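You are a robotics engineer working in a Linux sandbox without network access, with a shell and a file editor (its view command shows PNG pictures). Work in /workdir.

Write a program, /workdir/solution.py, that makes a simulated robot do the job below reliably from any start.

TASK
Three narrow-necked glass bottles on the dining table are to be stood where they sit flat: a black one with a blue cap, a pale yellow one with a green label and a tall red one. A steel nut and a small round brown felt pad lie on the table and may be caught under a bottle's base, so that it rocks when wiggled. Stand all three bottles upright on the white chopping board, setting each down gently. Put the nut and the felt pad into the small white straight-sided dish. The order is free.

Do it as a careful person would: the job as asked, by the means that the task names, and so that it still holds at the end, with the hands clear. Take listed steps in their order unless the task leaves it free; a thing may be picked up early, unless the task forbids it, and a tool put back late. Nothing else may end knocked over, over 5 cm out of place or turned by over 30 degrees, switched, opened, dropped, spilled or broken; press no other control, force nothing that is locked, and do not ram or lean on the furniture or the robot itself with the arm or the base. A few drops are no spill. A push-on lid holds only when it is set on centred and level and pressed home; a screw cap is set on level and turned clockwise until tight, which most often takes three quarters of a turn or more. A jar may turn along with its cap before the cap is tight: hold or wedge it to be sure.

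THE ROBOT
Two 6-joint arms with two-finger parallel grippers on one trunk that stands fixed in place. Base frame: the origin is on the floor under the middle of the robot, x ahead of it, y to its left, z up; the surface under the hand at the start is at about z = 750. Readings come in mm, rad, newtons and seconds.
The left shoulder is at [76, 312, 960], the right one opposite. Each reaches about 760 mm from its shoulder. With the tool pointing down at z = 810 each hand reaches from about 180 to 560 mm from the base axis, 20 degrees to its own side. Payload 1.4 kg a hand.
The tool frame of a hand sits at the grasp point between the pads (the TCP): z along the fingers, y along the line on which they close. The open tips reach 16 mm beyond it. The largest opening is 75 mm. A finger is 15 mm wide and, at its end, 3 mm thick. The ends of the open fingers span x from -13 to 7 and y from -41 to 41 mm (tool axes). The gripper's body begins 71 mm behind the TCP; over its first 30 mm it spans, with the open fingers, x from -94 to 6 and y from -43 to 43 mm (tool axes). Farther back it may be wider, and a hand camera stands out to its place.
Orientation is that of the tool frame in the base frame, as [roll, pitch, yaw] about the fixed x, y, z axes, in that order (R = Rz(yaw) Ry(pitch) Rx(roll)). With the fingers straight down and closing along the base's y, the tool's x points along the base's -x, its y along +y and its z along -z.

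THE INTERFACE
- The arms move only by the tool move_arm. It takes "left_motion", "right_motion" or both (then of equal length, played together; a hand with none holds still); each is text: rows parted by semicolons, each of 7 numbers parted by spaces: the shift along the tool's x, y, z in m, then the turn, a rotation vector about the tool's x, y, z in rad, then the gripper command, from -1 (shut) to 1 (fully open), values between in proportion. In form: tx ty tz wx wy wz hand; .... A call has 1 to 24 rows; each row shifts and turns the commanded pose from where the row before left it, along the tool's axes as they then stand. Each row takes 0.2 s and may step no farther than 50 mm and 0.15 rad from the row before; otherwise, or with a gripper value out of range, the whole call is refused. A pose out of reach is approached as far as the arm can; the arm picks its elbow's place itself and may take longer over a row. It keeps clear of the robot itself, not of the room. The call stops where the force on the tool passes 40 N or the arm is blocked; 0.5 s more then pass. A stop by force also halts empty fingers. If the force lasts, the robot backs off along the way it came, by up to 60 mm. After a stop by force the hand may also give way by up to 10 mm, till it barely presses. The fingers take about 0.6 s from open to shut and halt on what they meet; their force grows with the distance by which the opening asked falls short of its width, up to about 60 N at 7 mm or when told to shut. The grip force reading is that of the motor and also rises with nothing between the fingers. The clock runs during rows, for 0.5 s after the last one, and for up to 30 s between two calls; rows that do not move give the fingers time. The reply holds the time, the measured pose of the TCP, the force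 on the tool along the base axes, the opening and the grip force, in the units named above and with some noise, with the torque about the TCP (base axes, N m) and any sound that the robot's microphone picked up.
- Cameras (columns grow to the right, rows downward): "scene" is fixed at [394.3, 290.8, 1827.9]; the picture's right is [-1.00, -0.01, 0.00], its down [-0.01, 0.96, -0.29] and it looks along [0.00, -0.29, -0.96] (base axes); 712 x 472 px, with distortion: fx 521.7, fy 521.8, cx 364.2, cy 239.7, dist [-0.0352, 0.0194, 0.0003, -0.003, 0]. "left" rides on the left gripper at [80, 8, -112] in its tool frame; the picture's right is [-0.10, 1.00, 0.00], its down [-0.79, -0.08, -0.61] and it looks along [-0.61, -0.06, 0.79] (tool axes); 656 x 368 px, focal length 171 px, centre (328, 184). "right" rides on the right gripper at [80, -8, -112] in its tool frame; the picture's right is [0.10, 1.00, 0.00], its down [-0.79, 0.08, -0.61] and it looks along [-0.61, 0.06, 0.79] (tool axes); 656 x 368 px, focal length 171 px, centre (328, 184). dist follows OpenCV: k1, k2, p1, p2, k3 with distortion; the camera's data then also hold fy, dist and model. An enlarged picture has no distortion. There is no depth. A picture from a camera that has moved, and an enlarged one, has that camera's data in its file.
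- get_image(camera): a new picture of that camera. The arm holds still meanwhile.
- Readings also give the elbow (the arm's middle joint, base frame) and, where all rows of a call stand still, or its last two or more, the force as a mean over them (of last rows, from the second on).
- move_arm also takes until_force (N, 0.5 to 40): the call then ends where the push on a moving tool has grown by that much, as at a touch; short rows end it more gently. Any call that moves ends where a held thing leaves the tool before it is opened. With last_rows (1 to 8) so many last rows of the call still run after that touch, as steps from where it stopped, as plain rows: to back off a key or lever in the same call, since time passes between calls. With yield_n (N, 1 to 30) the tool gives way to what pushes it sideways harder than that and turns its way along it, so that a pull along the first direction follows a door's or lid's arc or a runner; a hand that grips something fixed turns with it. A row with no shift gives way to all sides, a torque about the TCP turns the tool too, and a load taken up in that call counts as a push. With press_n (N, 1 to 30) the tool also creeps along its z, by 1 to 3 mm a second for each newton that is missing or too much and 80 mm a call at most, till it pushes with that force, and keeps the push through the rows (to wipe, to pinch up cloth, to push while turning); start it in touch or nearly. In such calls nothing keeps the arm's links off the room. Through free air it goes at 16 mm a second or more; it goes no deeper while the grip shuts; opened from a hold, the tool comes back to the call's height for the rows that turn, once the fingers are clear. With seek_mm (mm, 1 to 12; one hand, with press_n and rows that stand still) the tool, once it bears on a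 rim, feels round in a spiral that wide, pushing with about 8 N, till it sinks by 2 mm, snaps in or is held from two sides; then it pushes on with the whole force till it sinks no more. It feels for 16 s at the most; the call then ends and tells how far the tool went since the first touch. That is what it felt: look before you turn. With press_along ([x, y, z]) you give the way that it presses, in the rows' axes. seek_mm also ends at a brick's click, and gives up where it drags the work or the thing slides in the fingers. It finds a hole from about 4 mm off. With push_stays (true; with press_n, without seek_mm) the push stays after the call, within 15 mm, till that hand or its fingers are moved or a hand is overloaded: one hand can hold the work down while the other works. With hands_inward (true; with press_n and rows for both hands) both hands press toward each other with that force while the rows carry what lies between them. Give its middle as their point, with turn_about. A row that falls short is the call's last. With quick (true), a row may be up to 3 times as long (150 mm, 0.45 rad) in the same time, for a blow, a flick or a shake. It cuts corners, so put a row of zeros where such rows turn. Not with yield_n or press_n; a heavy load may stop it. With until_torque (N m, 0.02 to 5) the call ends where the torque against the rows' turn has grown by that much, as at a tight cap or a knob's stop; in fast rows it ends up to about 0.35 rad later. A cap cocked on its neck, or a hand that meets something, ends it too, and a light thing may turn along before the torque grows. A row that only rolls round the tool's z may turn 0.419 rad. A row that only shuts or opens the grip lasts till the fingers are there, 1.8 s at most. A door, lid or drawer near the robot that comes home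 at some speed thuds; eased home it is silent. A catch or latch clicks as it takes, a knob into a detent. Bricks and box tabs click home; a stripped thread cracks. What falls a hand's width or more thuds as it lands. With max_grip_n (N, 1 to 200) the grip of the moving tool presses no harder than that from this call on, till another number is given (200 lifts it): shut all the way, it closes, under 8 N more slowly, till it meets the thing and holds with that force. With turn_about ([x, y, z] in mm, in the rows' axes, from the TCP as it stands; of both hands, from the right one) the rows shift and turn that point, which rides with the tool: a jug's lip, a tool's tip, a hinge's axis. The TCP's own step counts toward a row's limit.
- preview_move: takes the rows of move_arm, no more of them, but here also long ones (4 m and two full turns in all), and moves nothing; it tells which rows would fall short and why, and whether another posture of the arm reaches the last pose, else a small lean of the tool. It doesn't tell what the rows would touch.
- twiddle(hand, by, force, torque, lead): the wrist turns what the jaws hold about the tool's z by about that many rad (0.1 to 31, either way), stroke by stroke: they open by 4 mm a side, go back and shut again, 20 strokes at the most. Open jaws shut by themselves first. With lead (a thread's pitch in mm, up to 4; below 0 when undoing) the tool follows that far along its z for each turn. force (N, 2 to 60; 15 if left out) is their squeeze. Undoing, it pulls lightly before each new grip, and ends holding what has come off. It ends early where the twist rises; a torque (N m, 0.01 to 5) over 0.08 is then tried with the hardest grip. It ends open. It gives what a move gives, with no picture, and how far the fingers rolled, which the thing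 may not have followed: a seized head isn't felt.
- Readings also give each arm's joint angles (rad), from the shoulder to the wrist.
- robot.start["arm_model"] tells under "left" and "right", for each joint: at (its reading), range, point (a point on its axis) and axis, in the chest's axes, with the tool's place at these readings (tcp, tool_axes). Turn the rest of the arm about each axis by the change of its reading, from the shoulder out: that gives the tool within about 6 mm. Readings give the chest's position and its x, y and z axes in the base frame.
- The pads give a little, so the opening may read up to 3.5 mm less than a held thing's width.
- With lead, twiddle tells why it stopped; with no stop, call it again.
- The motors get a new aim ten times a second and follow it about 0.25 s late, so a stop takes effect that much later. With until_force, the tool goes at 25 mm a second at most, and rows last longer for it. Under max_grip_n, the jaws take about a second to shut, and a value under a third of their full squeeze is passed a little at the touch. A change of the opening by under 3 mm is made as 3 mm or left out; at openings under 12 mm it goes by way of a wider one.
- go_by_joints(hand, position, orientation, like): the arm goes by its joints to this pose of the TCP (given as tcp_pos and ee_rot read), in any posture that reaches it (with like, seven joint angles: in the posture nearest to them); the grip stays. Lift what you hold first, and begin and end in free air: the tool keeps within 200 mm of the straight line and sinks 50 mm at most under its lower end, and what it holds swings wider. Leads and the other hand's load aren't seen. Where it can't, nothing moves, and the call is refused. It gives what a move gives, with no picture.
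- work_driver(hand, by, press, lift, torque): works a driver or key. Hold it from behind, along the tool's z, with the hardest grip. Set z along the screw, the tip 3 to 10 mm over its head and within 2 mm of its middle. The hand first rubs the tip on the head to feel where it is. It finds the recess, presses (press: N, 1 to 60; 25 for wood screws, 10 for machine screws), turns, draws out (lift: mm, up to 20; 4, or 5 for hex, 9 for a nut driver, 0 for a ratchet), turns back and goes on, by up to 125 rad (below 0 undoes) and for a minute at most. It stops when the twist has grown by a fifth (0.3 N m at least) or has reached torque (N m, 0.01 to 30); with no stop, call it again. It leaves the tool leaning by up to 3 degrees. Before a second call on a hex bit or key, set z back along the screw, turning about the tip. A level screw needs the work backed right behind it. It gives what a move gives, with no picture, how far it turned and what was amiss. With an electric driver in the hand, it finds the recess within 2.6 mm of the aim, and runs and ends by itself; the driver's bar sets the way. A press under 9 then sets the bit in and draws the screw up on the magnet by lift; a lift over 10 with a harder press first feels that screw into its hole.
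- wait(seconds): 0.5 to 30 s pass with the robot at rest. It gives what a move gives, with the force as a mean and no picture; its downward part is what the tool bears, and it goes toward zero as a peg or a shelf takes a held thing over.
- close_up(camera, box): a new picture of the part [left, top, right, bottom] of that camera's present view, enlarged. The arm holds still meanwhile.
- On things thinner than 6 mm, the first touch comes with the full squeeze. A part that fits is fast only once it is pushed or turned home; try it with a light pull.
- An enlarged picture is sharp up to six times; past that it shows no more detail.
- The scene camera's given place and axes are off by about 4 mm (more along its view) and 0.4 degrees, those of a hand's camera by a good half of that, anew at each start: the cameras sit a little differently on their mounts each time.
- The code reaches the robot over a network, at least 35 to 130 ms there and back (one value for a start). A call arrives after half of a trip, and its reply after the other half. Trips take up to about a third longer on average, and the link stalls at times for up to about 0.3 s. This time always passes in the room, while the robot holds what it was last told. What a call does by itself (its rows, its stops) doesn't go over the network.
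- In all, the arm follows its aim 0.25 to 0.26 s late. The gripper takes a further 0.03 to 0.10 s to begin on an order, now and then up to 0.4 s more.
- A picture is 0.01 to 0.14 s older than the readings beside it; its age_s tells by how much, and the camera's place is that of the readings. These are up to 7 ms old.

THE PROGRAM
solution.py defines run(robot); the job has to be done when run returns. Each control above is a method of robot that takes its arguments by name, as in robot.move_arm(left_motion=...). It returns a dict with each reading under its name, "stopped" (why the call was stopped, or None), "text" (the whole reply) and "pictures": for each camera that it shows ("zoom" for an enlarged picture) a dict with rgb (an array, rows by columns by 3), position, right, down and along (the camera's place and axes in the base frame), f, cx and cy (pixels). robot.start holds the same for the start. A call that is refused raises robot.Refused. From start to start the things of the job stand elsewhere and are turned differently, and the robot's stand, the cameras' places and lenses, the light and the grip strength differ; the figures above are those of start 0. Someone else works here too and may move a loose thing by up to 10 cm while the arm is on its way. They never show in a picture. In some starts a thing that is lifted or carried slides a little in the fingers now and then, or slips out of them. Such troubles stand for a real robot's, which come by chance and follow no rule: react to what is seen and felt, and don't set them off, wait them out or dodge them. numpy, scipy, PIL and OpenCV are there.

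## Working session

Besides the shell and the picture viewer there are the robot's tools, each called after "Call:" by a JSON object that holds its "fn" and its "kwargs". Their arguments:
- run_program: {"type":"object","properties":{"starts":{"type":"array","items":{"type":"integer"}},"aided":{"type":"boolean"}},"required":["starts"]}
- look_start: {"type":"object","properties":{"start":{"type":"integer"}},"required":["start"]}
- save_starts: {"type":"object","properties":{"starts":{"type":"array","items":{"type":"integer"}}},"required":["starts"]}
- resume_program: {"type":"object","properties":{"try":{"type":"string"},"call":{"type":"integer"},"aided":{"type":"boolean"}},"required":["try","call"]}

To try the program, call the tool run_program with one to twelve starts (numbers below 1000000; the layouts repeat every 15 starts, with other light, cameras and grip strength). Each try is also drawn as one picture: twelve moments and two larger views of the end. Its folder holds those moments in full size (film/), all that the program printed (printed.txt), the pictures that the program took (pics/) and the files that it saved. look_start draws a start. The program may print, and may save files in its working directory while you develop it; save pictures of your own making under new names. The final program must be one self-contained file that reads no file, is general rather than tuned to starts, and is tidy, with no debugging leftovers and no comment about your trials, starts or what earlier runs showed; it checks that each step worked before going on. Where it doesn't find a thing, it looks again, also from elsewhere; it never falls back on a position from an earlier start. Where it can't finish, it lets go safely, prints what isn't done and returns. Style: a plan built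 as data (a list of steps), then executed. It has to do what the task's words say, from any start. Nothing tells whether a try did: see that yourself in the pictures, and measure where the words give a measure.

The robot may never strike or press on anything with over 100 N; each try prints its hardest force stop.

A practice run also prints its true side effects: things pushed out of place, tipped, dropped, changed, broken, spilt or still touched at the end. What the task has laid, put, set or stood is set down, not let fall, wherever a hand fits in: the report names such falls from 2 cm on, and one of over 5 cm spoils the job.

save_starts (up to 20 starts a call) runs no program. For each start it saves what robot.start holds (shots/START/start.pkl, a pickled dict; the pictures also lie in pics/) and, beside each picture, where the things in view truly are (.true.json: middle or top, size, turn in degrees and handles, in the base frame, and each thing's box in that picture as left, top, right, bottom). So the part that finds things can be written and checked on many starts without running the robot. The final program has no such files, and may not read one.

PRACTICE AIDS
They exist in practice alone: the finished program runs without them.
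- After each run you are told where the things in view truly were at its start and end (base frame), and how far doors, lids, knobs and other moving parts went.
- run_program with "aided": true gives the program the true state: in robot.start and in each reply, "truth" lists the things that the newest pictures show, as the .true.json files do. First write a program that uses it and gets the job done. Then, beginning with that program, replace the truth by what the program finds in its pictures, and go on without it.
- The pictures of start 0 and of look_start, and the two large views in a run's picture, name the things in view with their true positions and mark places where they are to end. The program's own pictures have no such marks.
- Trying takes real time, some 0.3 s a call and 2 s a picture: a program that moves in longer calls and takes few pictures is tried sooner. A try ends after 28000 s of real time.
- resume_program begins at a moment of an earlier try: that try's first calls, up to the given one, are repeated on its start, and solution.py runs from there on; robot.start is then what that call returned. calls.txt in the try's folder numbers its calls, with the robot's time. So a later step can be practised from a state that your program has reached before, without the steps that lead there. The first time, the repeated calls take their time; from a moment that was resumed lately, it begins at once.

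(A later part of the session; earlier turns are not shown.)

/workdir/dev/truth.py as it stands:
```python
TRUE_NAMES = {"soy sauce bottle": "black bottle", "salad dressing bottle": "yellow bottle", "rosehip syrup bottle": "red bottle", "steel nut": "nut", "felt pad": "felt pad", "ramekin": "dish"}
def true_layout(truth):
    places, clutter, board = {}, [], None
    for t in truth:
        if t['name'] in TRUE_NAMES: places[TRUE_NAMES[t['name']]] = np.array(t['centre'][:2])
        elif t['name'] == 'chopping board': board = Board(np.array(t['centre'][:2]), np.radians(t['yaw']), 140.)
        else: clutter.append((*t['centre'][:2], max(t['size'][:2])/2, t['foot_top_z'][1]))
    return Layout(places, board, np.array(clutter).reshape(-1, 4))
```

```bash
cd /workdir; cat src/30_plan.py; cat dev/mk.py
```

```text
# ---------------------------------------------------------------- planning

GRIP_DEPTH = 17.0  # the TCP grips a bottle this far under the top of its cap
BOTTLE_VIEW = 80.0  # stand-off along the fingers from which the hand camera looks at a cap
CARRY_GAP = 12.0  # a carried bottle passes this far above the board
SMALL_VIEW = 70.0  # height of the fingertips for looking at a small thing or at the dish
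SMALL_OPENING = 50.0
RIM_PASS = DISH_HEIGHT + 10  # height of the fingertips over the dish's rim
SPOT_GAP = 40.0  # room wanted between bottles on the board
NO_GO = 1000.0

# A board's yaw points to its hand hole; its flat part ends at the distance back behind its middle.
Board = namedtuple("Board", "centre yaw back")
BottleStep = namedtuple("BottleStep", "name hand pitch pick_yaw place_yaw spot cost")
SmallStep = namedtuple("SmallStep", "name hand pick_yaw pick_pitch drop_yaw drop_pitch spot cost")


def same_board(one, other):
    return one and other and np.linalg.norm(one.centre - other.centre) < 15 and abs(np.sin(one.yaw - other.yaw)) < 0.12


class Layout:
    """What a survey found: places by name, the board, and posts for everything else."""

    def __init__(self, places=(), board=None, clutter=()):
        self.places, self.board, self.clutter = dict(places), board, np.reshape(clutter, (-1, 4))

    def moved(self, name, xy):
        return Layout({**self.places, name: np.asarray(xy)}, self.board, self.clutter)

    def without(self, name):
        return Layout({key: xy for key, xy in self.places.items() if key != name}, self.board, self.clutter)

    def filled_from(self, other, witness):
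        """With what only the other layout has, as far as a witness has it at the same place."""
        places = {name: xy for name, xy in other.places.items()
                  if name in witness.places and np.linalg.norm(xy - witness.places[name]) < 25}
        board = other.board if same_board(other.board, witness.board) else None
        return Layout({**places, **self.places}, self.board or board, self.clutter)

    def agrees_with(self, other):
        return (self.places.keys() == other.places.keys() and self.board is other.board
                and all(np.linalg.norm(xy - other.places[name]) < 10 for name, xy in self.places.items()))

    def to_board(self, xy):
        along = heading(self.board.yaw)
        return (xy - self.board.centre) @ np.array([along, [-along[1], along[0]]]).T

    def from_board(self, uv):
        along = heading(self.board.yaw)
        return self.board.centre + uv @ np.array([along, [-along[1], along[0]]])

    def board_margin(self, xy):
        """Distance from a point to the nearest edge of the board's flat part; below 0 outside."""
        u, v = np.moveaxis(self.to_board(xy), -1, 0)
        return np.minimum(np.minimum(u + self.board.back, BOARD_HOLE - u), BOARD_HALF[1] - abs(v))

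    def off_board(self, xy):
        """How far a point lies outside the board's outline; below 0 inside."""
        return (abs(self.to_board(xy)) - BOARD_HALF).max(-1)

    def foot_level(self, xy):
        return TABLE + BOARD_HEIGHT * (self.board is not None and self.off_board(xy) < 0)

    def top(self, name):
        height = DISH_HEIGHT if name == "dish" else {**BOTTLES, **SMALLS}[name].height
        return at_height(self.places[name], self.foot_level(self.places[name]) + height)

    def is_flat(self, xy, radius):
        """Whether a foot of that radius would rest neither on an edge of the board nor on a small thing."""
        gaps = [np.linalg.norm(xy - self.places[name]) - SMALLS[name].radius for name in SMALLS if name in self.places]
        return min([max(self.off_board(xy), self.board_margin(xy)), *gaps]) > radius

    def done(self, name):
        if name not in self.places:
            return False
        if name in BOTTLES:
            return self.board is not None and self.board_margin(self.places[name]) > BOTTLES[name].radius
        return "dish" in self.places and np.linalg.norm(self.places[name] - self.places["dish"]) < DISH_RADIUS - 4

    def posts(self, *leave_out):
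        """The standing things as upright cylinders: x, y, radius, top."""
        posts = []
        for name, xy in self.places.items():
            if name in leave_out:
                continue
            if name in BOTTLES:
                radius, top = BOTTLES[name].radius, self.top(name)[2]
                posts += [(*xy, radius, top - 90), (*xy, radius / 2 + 9, top - 68), (*xy, CAP_RADIUS, top)]
            elif name == "dish":
                posts.append((*xy, DISH_RADIUS, TABLE + DISH_HEIGHT))
        return np.array(posts).reshape(-1, 4)

    def clutter_near(self, points, distance):
        apart = np.linalg.norm(self.clutter[:, None, :2] - np.reshape(points, (-1, 2)), axis=-1)
        return self.clutter[apart.min(1) < distance]


def shortfall(value, wanted):
    return np.maximum(0.0, 1 - value / wanted) ** 2


def pose_cost(hand, tcp, axes, posts, clutter, opening=FULL_OPENING):
    """Cost of a run of poses (last but one axis): nearness to the arm's limits and to things."""
    q, slack = joints_for(hand, tcp, axes)
    margin = np.minimum(q - JOINT_LOW, JOINT_HIGH - q).min(-1)
    gap = np.minimum(clearance(hand, q, posts, opening), own_clearance(hand, q))
    cost = 20 * shortfall(slack, 30) + 20 * shortfall(margin, 0.3) + 60 * shortfall(gap, 30)
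    cost += 10 * np.minimum(shortfall(clearance(hand, q, clutter, opening), 20), 2)
    return (cost + NO_GO * ((slack < 5) | (margin < 0.08) | (gap < 2))).max(-1)


def along_path(corners, step):
    """Evenly spaced points along a polyline."""
    corners = np.asarray(corners, float)
    run = np.concatenate([[0], np.cumsum(np.linalg.norm(np.diff(corners, axis=0), axis=1))])
    stations = np.linspace(0, run[-1], int(run[-1] / step) + 2)
    return np.stack([np.interp(stations, run, axis) for axis in corners.T], -1)


def low_path(start, end, radius, posts, clutter):
    """Path over the table, with one bend at most, for something of that radius; and its cost."""
    span = end - start
    across = unit(np.array([-span[1], span[0]]) + 1e-9)
    bends = np.array([start + t * span + s * across for t in (0.1, 0.3, 0.5, 0.7, 0.9) for s in range(-160, 161, 20)])
    t = np.linspace(0, 1, 16)[:, None, None]
    points = np.concatenate([start + t * (bends - start), bends + t * (end - bends)])

    def gap_to(things):
        if len(things) == 0:
            return np.full(points.shape[:2], 999.0)
        return (np.linalg.norm(points[:, :, None] - things[:, :2], axis=-1) - things[:, 2]).min(-1) - radius

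    gap = gap_to(posts)
    length = np.linalg.norm(bends - start, axis=1) + np.linalg.norm(end - bends, axis=1)
    tightest = min(6.0, gap[0, 0] - 1, gap[-1, 0] - 1)
    cost = length / 40 + 100 * shortfall(gap, 40).mean(0) + NO_GO * (gap.min(0) < tightest)
    cost += 40 * np.minimum(shortfall(gap_to(clutter), 25), 2).mean(0)
    best = cost.argmin()
    return np.array([start, bends[best], end]), cost[best]


def bottle_path(layout, name, start, spot):
    """Path for a carried bottle and the level of its foot: just over the board where there is room."""
    posts, clutter = layout.posts(name), layout.clutter_near([start, (start + spot) / 2, spot], 220)
    options = []
    for level, extra in ((TABLE + BOARD_HEIGHT + CARRY_GAP, 0), (TABLE + DISH_HEIGHT + 20, 60)):
        path, cost = low_path(start, spot, BOTTLES[name].radius, posts[posts[:, 3] > level - 10], clutter)
        options.append((cost + extra, level, path))
    return min(options, key=lambda option: option[0])


def bearing(hand, xy):
    offset = xy - ARM_BASE[hand][:2]
    return np.arctan2(offset[..., 1], offset[..., 0])


def carry_yaws(hand, points, first, last):
    """Tool yaws along a path: they follow the arm's swing and go over from first to last."""
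    swing = bearing(hand, points[:, :2])
    return swing + np.linspace(first - swing[0], last - swing[-1], len(points))


def repeat_cost(tried, name, hand, yaws):
    """Cost of taking a thing from a side that has been tried before."""
    sides = [step.pick_yaw for step in tried if (step.name, step.hand) == (name, hand)]
    return 4 * (abs(np.subtract.outer(yaws, sides)) < 0.4).sum(-1) ** 2


def plan_bottle(layout, name, spot, tried):
    """The cheapest way to take one bottle to a spot."""
    start, grip = layout.places[name], BOTTLES[name].height - GRIP_DEPTH
    path_cost, level, path = bottle_path(layout, name, start, spot)
    posts, clutter = layout.posts(name), layout.clutter_near(path, 200)
    pitches, turns = np.radians([10, 20, 30, 40, 50, 60]), np.radians([0, 15, -15, 30, -30, 45, -45, 60, -60])
    back = np.array([0, 0.5, 1])[:, None] * BOTTLE_VIEW
    points = at_height(along_path(path, 25), level + grip)
    best = None
    for hand in ARM_BASE:
        ends = []
        for xy, foot in ((start, layout.foot_level(start)), (spot, TABLE + BOARD_HEIGHT)):
            yaws = bearing(hand, xy) + turns
            axes = np.repeat(tool_axes(yaws, pitches[:, None])[:, :, None], len(back), 2)
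            cost = pose_cost(hand, at_height(xy, foot + grip) - back * axes[..., 2], axes, posts, clutter)
            cost += 4 * abs(turns) + (xy is start) * repeat_cost(tried, name, hand, yaws)
            ends.append((yaws[cost.argmin(1)], cost.min(1)))
        for pitch, pick_yaw, pick_cost, place_yaw, place_cost in zip(pitches, *ends[0], *ends[1]):
            cost = path_cost + pick_cost + place_cost + 6 * abs(pitch - np.radians(33))
            if best is None or cost < best.cost:
                axes = tool_axes(carry_yaws(hand, points, pick_yaw, place_yaw), pitch)
                cost += pose_cost(hand, points, axes, posts, clutter, 2 * CAP_RADIUS)
                if best is None or cost < best.cost:
                    best = BottleStep(name, hand, pitch, pick_yaw, place_yaw, spot, cost)
    return best


def spot_sets(layout, names, count):
    """Promising and mutually different sets of spots on the board, one spot for each name."""
    grid = np.array([(u, v) for u in np.arange(-100, 61, 16.0) for v in np.arange(-60, 61, 20.0)])
    grid = layout.from_board(grid)
    others = {name: thing.radius for name, thing in {**BOTTLES, **SMALLS}.items()
              if name in layout.places and name not in names}
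    cost = np.zeros((len(grid),) * len(names))
    for i, name in enumerate(names):
        radius, start = BOTTLES[name].radius, layout.places[name]
        margin = layout.board_margin(grid) - radius
        own = 60 * shortfall(margin, 32) + NO_GO * (margin < 10) + np.linalg.norm(grid - start, axis=1) / 40
        reach = np.linalg.norm(grid - ARM_BASE["left" if start[1] > 0 else "right"][:2], axis=1)
        own += np.maximum(0, reach - 600) / 10
        for other, size in others.items():
            gap = np.linalg.norm(grid - layout.places[other], axis=1) - radius - size
            own += 60 * shortfall(gap, SPOT_GAP) + NO_GO * (gap < 10)
        cost += own.reshape([-1 if k == i else 1 for k in range(len(names))])
        for j in range(i):
            gap = np.linalg.norm(grid[:, None] - grid, axis=-1) - radius - BOTTLES[names[j]].radius
            pair = 60 * shortfall(gap, SPOT_GAP) + NO_GO * (gap < 10)
            cost += pair.reshape([len(grid) if k in (i, j) else 1 for k in range(len(names))])
    sets = []
    for flat in np.argsort(cost, axis=None)[:3000]:
        spots = grid[list(np.unravel_index(flat, cost.shape))]
        if cost.flat[flat] >= NO_GO or len(sets) == count:
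            break
        if all(np.linalg.norm(spots - other, axis=1).max() > 35 for other in sets):
            sets.append(spots)
    return [dict(zip(names, spots)) for spots in sets]


def plan_bottles(layout, names, tried):
    """Steps for the named bottles, in the order and to the spots that leave the most room."""
    best, best_cost = [], np.inf
    for spots in spot_sets(layout, names, 5) if names else []:
        known = {}
        for order in itertools.permutations(names):
            state, steps = layout, []
            for i, name in enumerate(order):
                key = (name, frozenset(order[:i]))
                if key not in known:
                    known[key] = plan_bottle(state, name, spots[name], tried)
                steps.append(known[key])
                state = state.moved(name, spots[name])
                if sum(step.cost for step in steps) >= best_cost:
                    break
            else:
                best, best_cost = steps, sum(step.cost for step in steps)
    return [step for step in best if step.cost < NO_GO]


def tcp_over(point, axes):
    """The TCP that puts the middle of the fingertips over a point, their lowest corner at its level."""
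    return point - TIP * axes[..., 2] + 7 * abs(axes[..., 2, 0])[..., None] * UP


def drop_point(dish, yaw, pitch):
    """Where the fingertips go so that the wedge of the fingers is centred in the dish."""
    return dish - 30 * np.tan(pitch - np.radians(67))[..., None] * heading(yaw)


def sight_cost(tcp, axes, target, posts):
    """Cost of posts in the way of the hand camera, over a run of poses."""
    camera = tcp + axes @ CAMERA
    line = target + np.linspace(0.03, 0.5, 12)[:, None] * (camera - target)[..., None, :]
    aside = np.linalg.norm(line[..., None, :2] - posts[:, :2], axis=-1) - posts[:, 2]
    gap = np.maximum(aside, line[..., 2:] - posts[:, 3]).min((-1, -2, -3), initial=999)
    return 40 * np.minimum(shortfall(gap, 25), 3)


def plan_small(layout, name, tried):
    """The cheapest way to take the nut or the pad to the dish and lay it beside what is there."""
    start, dish = layout.places[name], layout.places["dish"]
    clutter = layout.clutter_near([start, dish], 200)
    others = [layout.places[other] for other in SMALLS if other != name and other in layout.places]
    pitch, turn = (a.ravel() for a in np.meshgrid(np.radians([90, 82, 74, 65, 55, 45]),
                                                  np.radians(np.arange(-105, 106, 15))))
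    rises = np.array([0, 0.5, 1])[:, None] * SMALL_VIEW * UP
    best = None
    for hand in ARM_BASE:
        pick_yaw, drop_yaw = bearing(hand, start) + turn, bearing(hand, dish) + turn
        tips, axes = at_height(start, layout.foot_level(start)), tool_axes(pick_yaw, pitch)[:, None].repeat(3, 1)
        tcp, posts = tcp_over(tips + rises, axes), layout.posts()
        pick = pose_cost(hand, tcp, axes, posts, clutter, SMALL_OPENING) + sight_cost(tcp, axes, tips, posts)
        pick += 3 * abs(turn) + 60 * (pitch[0] - pitch) + repeat_cost(tried, name, hand, pick_yaw)
        spots, axes = drop_point(dish, drop_yaw, pitch), tool_axes(drop_yaw, pitch)[:, None].repeat(3, 1)
        tcp = tcp_over(at_height(spots, TABLE + 10)[:, None] + rises, axes)
        drop = pose_cost(hand, tcp, axes, layout.posts("dish"), clutter, 30) + 3 * abs(turn) + 20 * (pitch[0] - pitch)
        drop += sum(50 * shortfall(np.linalg.norm(spots - other, axis=1), 26) for other in others)
        i, k = pick.argmin(), drop.argmin()
        if best is None or pick[i] + drop[k] < best.cost:
            best = SmallStep(name, hand, pick_yaw[i], pitch[i], drop_yaw[k], pitch[k], spots[k], pick[i] + drop[k])
    return best


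def small_path(layout, step, start, dish):
    """Tool poses that carry a small thing low over the table and then just over the dish's rim."""
    end = drop_point(dish, step.drop_yaw, step.drop_pitch)
    across = unit(np.array([start[1] - end[1], end[0] - start[0]]) + 1e-9)
    options = []
    for bend in (0, 50, -50, 100, -100, 160, -160):
        path = along_path([start, (start + end) / 2 + bend * across, end], 12)
        level = TABLE + np.interp(np.linalg.norm(path - dish, axis=1), (65, 100), (RIM_PASS, 25))
        axes = tool_axes(carry_yaws(step.hand, path, step.pick_yaw, step.drop_yaw),
                         np.linspace(step.pick_pitch, step.drop_pitch, len(path)))
        tcp = tcp_over(at_height(path, level), axes)
        cost = pose_cost(step.hand, tcp, axes, layout.posts("dish"), layout.clutter_near(path, 200), 25)
        options.append((cost + abs(bend) / 20, tcp, axes))
    return min(options, key=lambda option: option[0])


def make_plan(layout, names, tried):
    """The list of steps for the named things.  A small thing goes before the bottles if it has more room then."""
    bottles = plan_bottles(layout, [name for name in names if name in BOTTLES], tried) if layout.board else []
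    first, last, later = [], [], layout
    for step in bottles:
        later = later.moved(step.name, step.spot)
    for name in SMALLS:
        if name in names and "dish" in layout.places:
            early, late = plan_small(layout, name, tried), plan_small(later, name, tried)
            steps, step = (first, early) if early.cost + 3 < late.cost else (last, late)
            steps.append(step)
            layout, later = layout.moved(name, step.spot), later.moved(name, step.spot)
    return [step for step in first + bottles + last if step.cost < NO_GO]


def route(hand, first, last, posts):
    """Joint angles along the freest of a few ways from one posture to another."""
    def raised(q, by):
        tcp, axes = arm_points(hand, q)[3:]
        higher, slack = joints_for(hand, tcp + by * UP, axes)
        return [higher] if slack > 3 and np.all((higher > JOINT_LOW + 0.05) & (higher < JOINT_HIGH - 0.05)) else []

    def exits(q):
        rises = [[], raised(q, 60), raised(q, 130), raised(q, 200)]
        return [rise + tuck for rise in rises for tuck in ([], [tucked(q[0])])]

    best, best_cost = None, np.inf
    for leave, arrive in itertools.product(exits(first), exits(last)):
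        q = along_path([first, *leave, *arrive[::-1], last], 0.06)
        cost = 0.1 * len(q)
        for gap, wanted in ((clearance(hand, q, posts), 70), (own_clearance(hand, q), 25)):
            cost += 10 * shortfall(gap, wanted).sum() + NO_GO * (gap.min() < min(8, gap[0], gap[-1]) - 1)
        if cost < best_cost:
            best, best_cost = q, cost
    return best


import sys,glob,ast,re
parts=[open(f).read().strip('\n') for f in sorted(glob.glob('/workdir/src/*.py'))]
s='\n\n\n'.join(parts)+'\n'
for i,l in enumerate(s.split('\n'),1):
    if len(l)>120 or l!=l.rstrip(): print('long',i,len(l),l[:70])
T=ast.parse(s); used=[n.id for n in ast.walk(T) if isinstance(n,ast.Name) and isinstance(n.ctx,ast.Load)]+[n.attr for n in ast.walk(T) if isinstance(n,ast.Attribute) and isinstance(n.ctx,ast.Load)]
defs={n.name for n in ast.walk(T) if isinstance(n,(ast.FunctionDef,ast.ClassDef))}|{n.id for n in ast.walk(T) if isinstance(n,ast.Name) and isinstance(n.ctx,ast.Store)}|{a.asname or a.name for n in ast.walk(T) if isinstance(n,(ast.Import,ast.ImportFrom)) for a in n.names}|{n.attr for n in ast.walk(T) if isinstance(n,ast.Attribute) and isinstance(n.ctx,ast.Store)}|{n.arg for n in ast.walk(T) if isinstance(n,ast.arg)}
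print('unused',defs-set(used)-{'_','__init__','run'})
if len(sys.argv)>1: s+='\n\n'+'\n'.join(open('/workdir/'+f).read() for f in ['dev/truth.py','dev/rec.py','dev/wrap.py']+sys.argv[2:])
compile(s,'solution.py','exec'); open('/workdir/solution.py','w').write(s)
```

```bash
cd /workdir; cat src/55_track.py src/60_hand.py src/20_kin.py
```

```text
# ---------------------------------------------------------------- where a hand truly is

JOINT_DOUBT = np.array([0.01, 0.013, 0.01, 0.027, 0.027, 0.04])  # rad by which a joint's reading may be off


def jacobians(hand, q):
    """How the TCP shifts and how the tool turns with each joint (one column a joint)."""
    tcp, axes = arm_points(hand, q + 1e-4 * np.vstack([np.zeros(6), np.eye(6)]))[3:]
    return (tcp[1:] - tcp[0]).T / 1e-4, rotation_vector(axes[1:] @ axes[0].T).T / 1e-4


class Estimate:
    """A Kalman filter over the offsets of an arm's joint readings and the place of the thing at hand."""

    def __init__(self):
        self.state = np.zeros(9)
        self.covariance = np.diag(np.concatenate([JOINT_DOUBT**2, np.zeros(3)]))

    @property
    def offsets(self):
        return self.state[:6]

    @property
    def target(self):
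        return self.state[6:]

    def expect(self, point, spread):
        self.state = np.concatenate([self.offsets, point])
        self.covariance[6:] = self.covariance[:, 6:] = 0
        self.covariance[6:, 6:] = np.diag(np.square(spread))

    def loosen(self, angle):
        self.covariance[:6, :6] += angle**2 * np.eye(6)

    def update(self, misses, slopes, noises, sure):
        """Take in measurements: by how much each misses its forecast, its slopes over the state, its noise.

        A surprise casts doubt on the estimate where the measurement is a sure one, and else on the measurement.
        """
        before = self.state
        for miss, slope, noise, trusted in zip(misses, slopes, noises, sure):
            miss -= slope @ (self.state - before)
            if trusted:
                self.covariance *= np.clip(miss**2 / 3 / (slope @ self.covariance @ slope + noise**2), 1, 10)
            shared = self.covariance @ slope
            variance = max(slope @ shared + noise**2, 0 if trusted else miss**2 / 3)
            self.state = self.state + shared * miss / variance
            self.covariance = self.covariance - np.outer(shared, shared) / variance


# ---------------------------------------------------------------- moving a hand

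STIFFNESS = np.array([80.0, 80.0, 80.0, 10.0, 10.0, 10.0])  # N m a rad
DEAD_BAND = np.array([3.0, 8.0, 8.0, 6.0, 3.0, 4.0]) / 1000  # rad by which friction holds a joint back
ROW_SHIFT, ROW_TURN, ROWS = 45.0, 0.14, 24


def sag_per_newton(hand, q):
    """How far each joint's command has to lead for one newton hanging from the TCP."""
    return jacobians(hand, q)[0][2] / 1000 / STIFFNESS


class Hand(Camera):
    """One arm with its camera.  Poses are true ones: it allows for sag, friction and the error of its readings."""

    def __init__(self, robot, name):
        super().__init__(robot, name)
        self.reading, self.estimate = robot.start, Estimate()
        self.aim = self.read_pose()  # the pose last commanded
        self.opening = FULL_OPENING  # the opening last commanded
        self.held = 0.0  # the width of what the fingers hold
        self.grip_height = TABLE  # how high the TCP was when it took that up
        self.settle()

    def settle(self):
        """Make the present posture the goal, with nothing borne."""
        self.goal, self.load = self.read_joints(), 0.0
        self.trim, self.drift = np.zeros(6), np.zeros(6)

    def read(self, key):
        return self.reading[f"{self.name}_{key}"]

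    def read_pose(self):
        return np.array(self.read("tcp_pos"), float), Rotation.from_euler("xyz", self.read("ee_rot")).as_matrix()

    def read_joints(self):
        return joints_for(self.name, *self.read_pose())[0]

    @property
    def joints(self):
        return self.read_joints() + self.estimate.offsets

    @property
    def tcp(self):
        return arm_points(self.name, self.joints)[3]

    @property
    def axes(self):
        return arm_points(self.name, self.joints)[4]

    @property
    def target(self):
        return self.estimate.target.copy()

    def correction(self):
        tcp, axes = self.read_pose()
        twist = self.axes @ axes.T
        return twist, self.tcp - twist @ tcp

    def look(self, room_yaw=None):
        """A view of the hand camera.  With room_yaw, the room's edges in it tell how the hand is truly turned."""
        picture = self.picture()
        self.estimate.loosen(0.002)
        if room_yaw is not None:
            twist = self.correction()[0]
            miss = rotation_vector(room_twist(View(picture), twist, room_yaw) @ twist.T)
            slopes = np.hstack([jacobians(self.name, self.joints)[1], np.zeros((3, 3))])
            self.estimate.update(miss, slopes, (0.004, 0.004, 0.035), (True, True, False))
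        return self.view(picture)

    def observe(self, point, depth_noise):
        """Take in that the camera sees the target at a point, less surely along its line of sight."""
        ray = unit(point - self.tcp - self.axes @ CAMERA)
        side = unit(np.cross(ray, self.axes[:, 0]))
        ways = np.array([side, np.cross(ray, side), ray])
        shift, turn = jacobians(self.name, self.joints)
        slopes = np.hstack([shift + np.cross(turn.T, point - self.tcp).T, -np.eye(3)])
        self.estimate.update(ways @ (self.target - point), ways @ slopes, (1.0, 1.0, depth_noise), (True, True, False))

    def observe_height(self, z):
        """Take in that the TCP is at a known height."""
        slope = np.concatenate([jacobians(self.name, self.joints)[0][2], np.zeros(3)])
        self.estimate.update([z - self.tcp[2]], [slope], [0.7], [True])

    def deflection(self):
        return joints_for(self.name, *self.aim)[0] - self.read_joints() - DEAD_BAND * self.drift

    def borne(self):
        """The weight that hangs from the hand, told by how far the joints give; below 0 it presses down."""
        sag = sag_per_newton(self.name, self.joints) / DEAD_BAND
        return sag @ ((self.deflection() - self.trim) / DEAD_BAND) / (sag @ sag)

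    def holds(self):
        return self.held > 0 and abs(self.read("opening") - self.held) < 3 and self.read("grasp_force") > 8

    def send(self, poses, **options):
        """Command poses, one a row, and make sure that the arm was not stopped and has lost nothing."""
        rows, (point, frame) = [], self.aim
        for next_point, next_frame in poses:
            turn = rotation_vector(frame.T @ next_frame)
            parts = int(max(np.linalg.norm(next_point - point) / ROW_SHIFT, np.linalg.norm(turn) / ROW_TURN)) + 1
            for left in range(parts, 0, -1):
                shift = (next_point - point) / left
                row = (*(shift @ frame / 1000), *(turn / parts), 2 * self.opening / FULL_OPENING - 1)
                point, frame = point + shift, frame @ rotation(turn / parts)
                rows.append((" ".join(f"{v:.6f}" for v in row), (point, frame)))
        for first in range(0, len(rows), ROWS):
            texts, aims = zip(*rows[first:first + ROWS])
            try:
                self.reading = self.robot.move_arm(**{f"{self.name}_motion": "; ".join(texts)}, **options)
            except self.robot.Refused as refusal:
                raise Trouble(f"a move of the {self.name} arm was refused: {refusal}") from refusal
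            self.aim = self.read_pose() if self.reading["stopped"] else aims[-1]
            trouble = self.reading["stopped"]
            if self.held and not self.holds():
                self.reading = self.robot.wait(seconds=1.0)
                trouble = trouble if self.holds() else f"the {self.name} hand lost its grip"
            if trouble:
                self.settle()
                raise Trouble(trouble)

    def follow(self, way, speed, load=None, load_step=0.8):
        """Pass through joint angles, easing in and out, while the load goes over to a new value."""
        way = np.vstack([self.goal, np.clip(way - self.estimate.offsets, JOINT_LOW + 0.02, JOINT_HIGH - 0.02)])
        loads = np.linspace(self.load, self.load if load is None else load, len(way))
        points, axes = arm_points(self.name, way)[3:]
        turns = Rotation.from_matrix(axes)
        effort = np.max([np.linalg.norm(np.diff(points, axis=0), axis=1) / (0.2 * speed),
                         (turns[:-1].inv() * turns[1:]).magnitude() / np.clip(speed / 1200, 0.03, 0.115),
                         abs(np.diff(loads)) / load_step], 0)
        run = np.concatenate([[0], np.cumsum(effort + 1e-6)])
        calls = int(np.ceil(run[-1] / (ROWS - 2)))
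        count = int(np.ceil(run[-1] / calls)) + (2 if run[-1] > 2 else 1)
        pace = np.minimum(3, np.minimum(np.arange(1, count + 1), np.arange(count, 0, -1)))
        self.goal = self.read_joints()
        for call in range(calls):
            poses = []
            for station in (call + np.cumsum(pace) / pace.sum()) / calls * run[-1]:
                q = np.array([np.interp(station, run, joint) for joint in way.T])
                self.drift = np.clip(self.drift + (q - self.goal) / 0.002, -1, 1)
                self.goal, self.load = q, np.interp(station, run, loads)
                lead = self.trim + DEAD_BAND * self.drift + self.load * sag_per_newton(self.name, q)
                poses.append(arm_points(self.name, q + lead)[3:])
            self.send(poses)
            if abs(self.read_joints() - self.goal).max() > 0.2:
                self.settle()
                raise Trouble(f"the {self.name} arm does not follow")

    def learn(self):
        """In free air: take up what the model of the joints leaves over."""
        if self.load:
            self.load = max(0.01, self.borne())
        left_over = self.deflection() - self.load * sag_per_newton(self.name, self.joints)
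        self.trim += 0.4 * (np.clip(left_over, -0.03, 0.03) - self.trim)

    def move(self, points, axes, speed, **loading):
        """Straight lines through poses, the last of which may be in touch with something."""
        point, frame = arm_points(self.name, self.goal + self.estimate.offsets)[3:]
        points = np.vstack([point, points])
        turns = Rotation.from_matrix(np.concatenate([[frame], np.broadcast_to(axes, (len(points) - 1, 3, 3))]))
        stations = np.linspace(0, len(points) - 1, max(9, 3 * len(points)))[1:]
        dense = np.stack([np.interp(stations, range(len(points)), axis) for axis in points.T], -1)
        way, slack = joints_for(self.name, dense, Slerp(range(len(points)), turns)(stations).as_matrix())
        if slack.min() < -10:
            raise Trouble(f"that is out of the {self.name} arm's reach")
        self.follow(way, speed, **loading)

    def go(self, points, axes, speed, tolerance=np.inf):
        """A move that ends in free air, corrected until it is within tolerance of its end."""
        self.move(points, axes, speed)
        self.learn()
        point, axes = np.reshape(points, (-1, 3))[-1], np.reshape(axes, (-1, 3, 3))[-1]
        for _ in range(3):
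            if np.linalg.norm(point - self.tcp) < tolerance:
                break
            self.move(point, axes, 40)
            self.learn()

    def travel(self, q, posts):
        """Go to a posture by the joints, round or over the posts."""
        self.follow(route(self.name, self.goal + self.estimate.offsets, q, posts)[1:], 200)
        if not self.load and abs(self.deflection()).max() > 0.05:  # the arm has replaced a command by one of its own
            self.aim = self.read_pose()
            self.settle()
            self.follow(q[None], 80)
        self.learn()
        self.estimate.loosen(0.003)

    def open(self, opening):
        self.opening, self.held = min(opening, FULL_OPENING), 0.0
        self.send([self.aim] * 2, max_grip_n=200)

    def grip(self, name, narrowest, widest, force=200):
        """Shut the fingers on a thing, which has to be of the expected width."""
        self.opening = 0.0
        self.send([self.aim] * 2, max_grip_n=force)
        if not narrowest < self.read("opening") < widest:
            raise Trouble(f"the fingers missed the {name}")
        self.held, self.grip_height = self.read("opening"), self.tcp[2]


# ---------------------------------------------------------------- the arms' geometry

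ARM_BASE = {"left": np.array([60.0, 300.0, 960.0]), "right": np.array([60.0, -300.0, 960.0])}
SHOULDER, UPPER_ARM, FOREARM, FOREARM_BEND, WRIST = 20.0, 264.0, 252.2, 0.2402, 74.0
TOOL_LENGTH, TOOL_OFFSET, TIP, FULL_OPENING = 166.3, 44.0, 16.0, 75.0
CAMERA = np.array([80.0, 0.0, -112.0])  # the hand camera in tool axes
JOINT_LOW = np.array([-2.0, -1.536, 0.035, -1.536, -1.536, -2.059])
JOINT_HIGH = np.array([2.0, 2.059, 3.054, 1.536, 1.536, 2.059])
STAND_EDGE = np.array([150.0, 860.0])  # x and z of the upper front edge of the robot's stand
PARK_SWING = {"left": 1.25, "right": -1.25}


def tucked(swing):
    """The posture that holds the hand above the tallest bottle, its camera looking at the table."""
    return np.array([swing, -0.12, 1.6, 1.42, 0.0, 0.0])


def tool_axes(yaw, pitch):
    """Tool axes (columns) with the fingers pitched down by pitch and closing level."""
    yaw, pitch = np.broadcast_arrays(yaw, pitch)
    z = at_height(heading(yaw) * np.cos(pitch)[..., None], -np.sin(pitch))
    y = at_height(heading(yaw + np.pi / 2), 0.0)
    return np.stack([np.cross(y, z), y, z], -1)


def arm_points(hand, q):
    """Shoulder, elbow, wrist, TCP and tool axes for joint angles q (..., 6)."""
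    out = at_height(heading(q[..., 0]), 0.0)

    def leaning(angle):
        return np.sin(angle)[..., None] * out + np.cos(angle)[..., None] * UP

    shoulder = ARM_BASE[hand] + SHOULDER * out
    elbow = shoulder + UPPER_ARM * leaning(q[..., 1])
    wrist = elbow + FOREARM * leaning(q[..., 1] + q[..., 2] - FOREARM_BEND)
    link = leaning(q[..., 1:4].sum(-1))
    hinge = np.cross(link, np.cross(UP, out))
    z = link * np.cos(q[..., 4:5]) + np.cross(hinge, link) * np.sin(q[..., 4:5])
    x = -hinge * np.cos(q[..., 5:6]) - np.cross(z, hinge) * np.sin(q[..., 5:6])
    tcp = wrist + WRIST * link + TOOL_LENGTH * z + TOOL_OFFSET * x
    return shoulder, elbow, wrist, tcp, np.stack([x, np.cross(z, x), z], -1)


def joints_for(hand, tcp, axes):
    """Joint angles for tool poses, and the reach left over (below 0: out of reach)."""
    x, z = axes[..., 0], axes[..., 2]
    centre = tcp - TOOL_LENGTH * z - TOOL_OFFSET * x - ARM_BASE[hand]
    swing = np.arctan2(centre[..., 1], centre[..., 0])
    out = at_height(heading(swing), 0.0)
    lean = np.arctan2((z * out).sum(-1), z[..., 2]) % (2 * np.pi)
    link = np.sin(lean)[..., None] * out + np.cos(lean)[..., None] * UP
    span = centre - WRIST * link - SHOULDER * out
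    length = np.linalg.norm(span, axis=-1)
    at_shoulder = np.arccos(np.clip((UPPER_ARM**2 + length**2 - FOREARM**2) / (2 * UPPER_ARM * length), -1, 1))
    at_elbow = np.arccos(np.clip((UPPER_ARM**2 + FOREARM**2 - length**2) / (2 * UPPER_ARM * FOREARM), -1, 1))
    q1 = np.arctan2((span * out).sum(-1), span[..., 2]) - at_shoulder
    q2 = np.pi - at_elbow + FOREARM_BEND
    hinge = np.cross(link, np.cross(UP, out))
    q4 = np.arctan2((np.cross(link, z) * hinge).sum(-1), (link * z).sum(-1))
    q5 = np.arctan2(-(np.cross(hinge, x) * z).sum(-1), -(hinge * x).sum(-1))
    return np.stack([swing, q1, q2, lean - q1 - q2, q4, q5], -1), UPPER_ARM + FOREARM - length


def hand_spheres(opening):
    """Spheres (x, y, z, radius in tool axes) that wrap the hand and its camera."""
    finger = [(-1, 1, 9, 7), (-7, 4, -6, 12), (-5, 8, -26, 13), (-25, 8, -24, 13), (-8, 13, -50, 16),
              (-36, 12, -45, 16), (-62, 13, -50, 15), (-86, 14, -57, 14)]
    body = [(-16, 24, -78, 26), (-72, 24, -80, 28)]
    pairs = [(x, y + opening / 2, z, r) for x, y, z, r in finger] + body
    middle = [(-44, 0, -112, 34), (-44, 0, -160, 40), (5, 0, -115, 14), (30, 0, -115, 14), (55, 0, -115, 14),
              (84, 0, -115, 26)]
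    return np.array(pairs + [(x, -y, z, r) for x, y, z, r in pairs] + middle, float)


def arm_spheres(hand, q, opening=FULL_OPENING):
    """Centres and radii of spheres round the hand, the wrist's motor and, as the last six, the forearm."""
    _, elbow, wrist, tcp, axes = arm_points(hand, q)
    spheres = hand_spheres(opening)
    link = (tcp - axes @ (TOOL_OFFSET, 0, TOOL_LENGTH) - wrist) / WRIST
    outward = np.cross(link, at_height(heading(q[..., 0] + np.pi / 2), 0.0))
    motor = [wrist + along * link + out * outward for along, out in ((35, 0), (40, 48), (WRIST, 52))]
    forearm = [wrist + share * (elbow - wrist) for share in np.linspace(0, 1, 6)]
    centres = [tcp[..., None, :] + spheres[:, :3] @ np.swapaxes(axes, -1, -2), np.stack(motor + forearm, -2)]
    return np.concatenate(centres, -2), np.concatenate([spheres[:, 3], [39.0] * 3, [48.0] * 6])


def clearance(hand, q, posts, opening=FULL_OPENING):
    """Least gap between the arm at q (..., 6) and upright posts (x, y, radius, top)."""
    if len(posts) == 0:
        return np.full(q.shape[:-1], 999.0)
    centres, radii = arm_spheres(hand, q, opening)
    aside = np.hypot(centres[..., 0, None] - posts[:, 0], centres[..., 1, None] - posts[:, 1]) - posts[:, 2]
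    above = centres[..., 2, None] - posts[:, 3]
    gap = np.hypot(np.maximum(aside, 0), np.maximum(above, 0)) + np.minimum(np.maximum(aside, above), 0)
    return (gap.min(-1) - radii).min(-1)


def own_clearance(hand, q):
    """Least gap between the hand and the robot's own upper arm, shoulder and stand."""
    centres, radii = arm_spheres(hand, q)
    centres, radii = centres[..., :-6, :], radii[:-6]
    shoulder, elbow = (point[..., None, :] for point in arm_points(hand, q)[:2])
    along = np.clip(((centres - shoulder) * (elbow - shoulder)).sum(-1, keepdims=True) / UPPER_ARM**2, 0, 1)
    upper_arm = np.linalg.norm(centres - shoulder - along * (elbow - shoulder), axis=-1) - 52
    offset = centres - ARM_BASE[hand]
    mount = np.hypot(np.linalg.norm(offset[..., :2], axis=-1), np.maximum(offset[..., 2], 0)) - 70
    stand = np.linalg.norm(np.maximum(centres[..., ::2] - STAND_EDGE, 0), axis=-1) - 10
    return (np.minimum(np.minimum(upper_arm, mount), stand) - radii).min(-1)
```

Call:
{"fn": "resume_program", "kwargs": {"try": "026_start340", "call": 82, "aided": true}}

```text
start 340: the program ran to its end; ended at 753 s after 471 calls; force stops 3, the hardest at 42 N; side effects: soy sauce bottle tipped; soy sauce bottle was dropped, not set down; picture: runs/027_start340/film.png
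truly, at the start (base frame, mm): soy sauce bottle middle [442.0, 110.0, 835.0], turned 25.0 degrees; chopping board middle [590.0, 20.0, 755.0], turned -90.0 degrees; steel nut middle [340.0, 116.0, 753.0], turned 70.0 degrees; ramekin middle [425.0, -88.0, 773.0], turned 71.0 degrees; salad dressing bottle middle [297.0, -215.0, 845.0], turned -123.0 degrees; felt pad middle [450.0, -256.0, 752.0], turned -94.0 degrees; rosehip syrup bottle middle [717.0, 272.0, 875.0], turned -41.0 degrees; used cereal bowl middle [600.0, 450.0, 780.0], turned -90.0 degrees
truly, at the end (base frame, mm): soy sauce bottle middle [376.0, -42.0, 773.0], turned 115.0 degrees; chopping board middle [590.0, 20.0, 755.0], turned -90.0 degrees; steel nut middle [425.0, -82.0, 757.0], turned -142.0 degrees; ramekin middle [430.0, -92.0, 773.0], turned 72.0 degrees; salad dressing bottle middle [581.0, -29.0, 856.0], turned -75.0 degrees; felt pad middle [418.0, -98.0, 756.0], turned -70.0 degrees; rosehip syrup bottle middle [605.0, 88.0, 886.0], turned -60.0 degrees
black bottle: the black bottle is not where it was seen
black bottle: the fingers missed the black bottle
nut: stopped in row 5 (left hand): the force on the tool passed its limit at 41 N (the readings are from after the stop); the commanded pose is now the measured one
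nut: stopped in row 5 (left hand): the force on the tool passed its limit at 42 N (the readings are from after the stop); the commanded pose is now the measured one
nut: stopped in row 3 (left hand): the force on the tool passed its limit at 40 N (the readings are from after the stop); the commanded pose is now the measured one
Not done: the black bottle is not seen on the board.
```

```bash
cd /workdir; grep -E "MEM|limits|SEARCH|==|PRINT|STOP|real" runs/027_start340/log.txt | cut -c1-170 | head -70
```

```text
limits (-1, -1) (-1, -1)
MEM rss 253116 kB peak 562112 kB virt 983472 kB cpu 5
SEARCH {'black bottle'}
MEM rss 343848 kB peak 660464 kB virt 1081564 kB cpu 9
MEM rss 360700 kB peak 669772 kB virt 1090860 kB cpu 12
MEM rss 457752 kB peak 774408 kB virt 1195312 kB cpu 16
MEM rss 466176 kB peak 775260 kB virt 1196188 kB cpu 20
MEM rss 570816 kB peak 887420 kB virt 1308312 kB cpu 24
MEM rss 565208 kB peak 887420 kB virt 1308312 kB cpu 28
MEM rss 610552 kB peak 972408 kB virt 1393244 kB cpu 32
MEM rss 610560 kB peak 972408 kB virt 1393244 kB cpu 36
MEM rss 715232 kB peak 1031860 kB virt 1452548 kB cpu 41
MEM rss 709624 kB peak 1031860 kB virt 1452548 kB cpu 44
MEM rss 814256 kB peak 1130912 kB virt 1551516 kB cpu 49
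MEM rss 808644 kB peak 1130912 kB virt 1551516 kB cpu 53
MEM rss 913276 kB peak 1229888 kB virt 1650480 kB cpu 57
MEM rss 907672 kB peak 1229888 kB virt 1650480 kB cpu 61
MEM rss 1015120 kB peak 1324120 kB virt 1744708 kB cpu 65
MEM rss 1012316 kB peak 1328896 kB virt 1749444 kB cpu 68
== red bottle left [ 20.  -2. -21.] [612.  92.] 7
MEM rss 345764 kB peak 1328896 kB virt 1749444 kB cpu 76
SEARCH {'black bottle'}
MEM rss 463100 kB peak 1328896 kB virt 1749444 kB cpu 80
MEM rss 463104 kB peak 1328896 kB virt 1749444 kB cpu 84
MEM rss 623396 kB peak 1328896 kB virt 1749444 kB cpu 89
MEM rss 562168 kB peak 1328896 kB virt 1749444 kB cpu 92
MEM rss 677140 kB peak 1328896 kB virt 1749444 kB cpu 97
MEM rss 668716 kB peak 1328896 kB virt 1749444 kB cpu 101
MEM rss 661224 kB peak 1328896 kB virt 1749444 kB cpu 106
MEM rss 661228 kB peak 1328896 kB virt 1749444 kB cpu 110
MEM rss 768688 kB peak 1328896 kB virt 1749444 kB cpu 114
MEM rss 760272 kB peak 1328896 kB virt 1749444 kB cpu 118
MEM rss 920556 kB peak 1328896 kB virt 1749444 kB cpu 123
MEM rss 859324 kB peak 1328896 kB virt 1749444 kB cpu 126
MEM rss 1019572 kB peak 1328896 kB virt 1749444 kB cpu 130
MEM rss 958336 kB peak 1328896 kB virt 1749444 kB cpu 134
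MEM rss 1109292 kB peak 1365344 kB virt 1785216 kB cpu 139
MEM rss 1048940 kB peak 1365368 kB virt 1785216 kB cpu 143
== black bottle right [30. -6.  6.] [532.  44.] 22
PRINT black bottle: the black bottle is not where it was seen
MEM rss 358036 kB peak 1365368 kB virt 1785216 kB cpu 149
SEARCH {'black bottle'}
MEM rss 423756 kB peak 1365368 kB virt 1785216 kB cpu 153
MEM rss 409720 kB peak 1365368 kB virt 1785216 kB cpu 157
MEM rss 520732 kB peak 1365368 kB virt 1785216 kB cpu 162
MEM rss 515124 kB peak 1365368 kB virt 1785216 kB cpu 166
MEM rss 605740 kB peak 1365368 kB virt 1785216 kB cpu 170
MEM rss 605740 kB peak 1365368 kB virt 1785216 kB cpu 174
MEM rss 651076 kB peak 1365368 kB virt 1785216 kB cpu 178
MEM rss 651080 kB peak 1365368 kB virt 1785216 kB cpu 182
MEM rss 710440 kB peak 1365368 kB virt 1785216 kB cpu 186
MEM rss 704832 kB peak 1365368 kB virt 1785216 kB cpu 190
MEM rss 809476 kB peak 1365368 kB virt 1785216 kB cpu 195
MEM rss 803868 kB peak 1365368 kB virt 1785216 kB cpu 199
MEM rss 894484 kB peak 1365368 kB virt 1785216 kB cpu 203
MEM rss 894488 kB peak 1365368 kB virt 1785216 kB cpu 207
MEM rss 985088 kB peak 1365368 kB virt 1785216 kB cpu 211
MEM rss 985092 kB peak 1365368 kB virt 1785216 kB cpu 215
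== felt pad right [ 7. 90. 31. 90.] [421.  -87.3] 0
MEM rss 268660 kB peak 1365368 kB virt 1785216 kB cpu 222
SEARCH {'black bottle'}
MEM rss 330824 kB peak 1365368 kB virt 1785216 kB cpu 226
MEM rss 330828 kB peak 1365368 kB virt 1785216 kB cpu 230
MEM rss 393008 kB peak 1365368 kB virt 1785216 kB cpu 235
MEM rss 376172 kB peak 1365368 kB virt 1785216 kB cpu 238
MEM rss 421516 kB peak 1365368 kB virt 1785216 kB cpu 243
MEM rss 429940 kB peak 1365368 kB virt 1785216 kB cpu 246
MEM rss 475272 kB peak 1365368 kB virt 1785216 kB cpu 251
MEM rss 475272 kB peak 1365368 kB virt 1785216 kB cpu 254
MEM rss 494984 kB peak 1365368 kB virt 1785216 kB cpu 259
```

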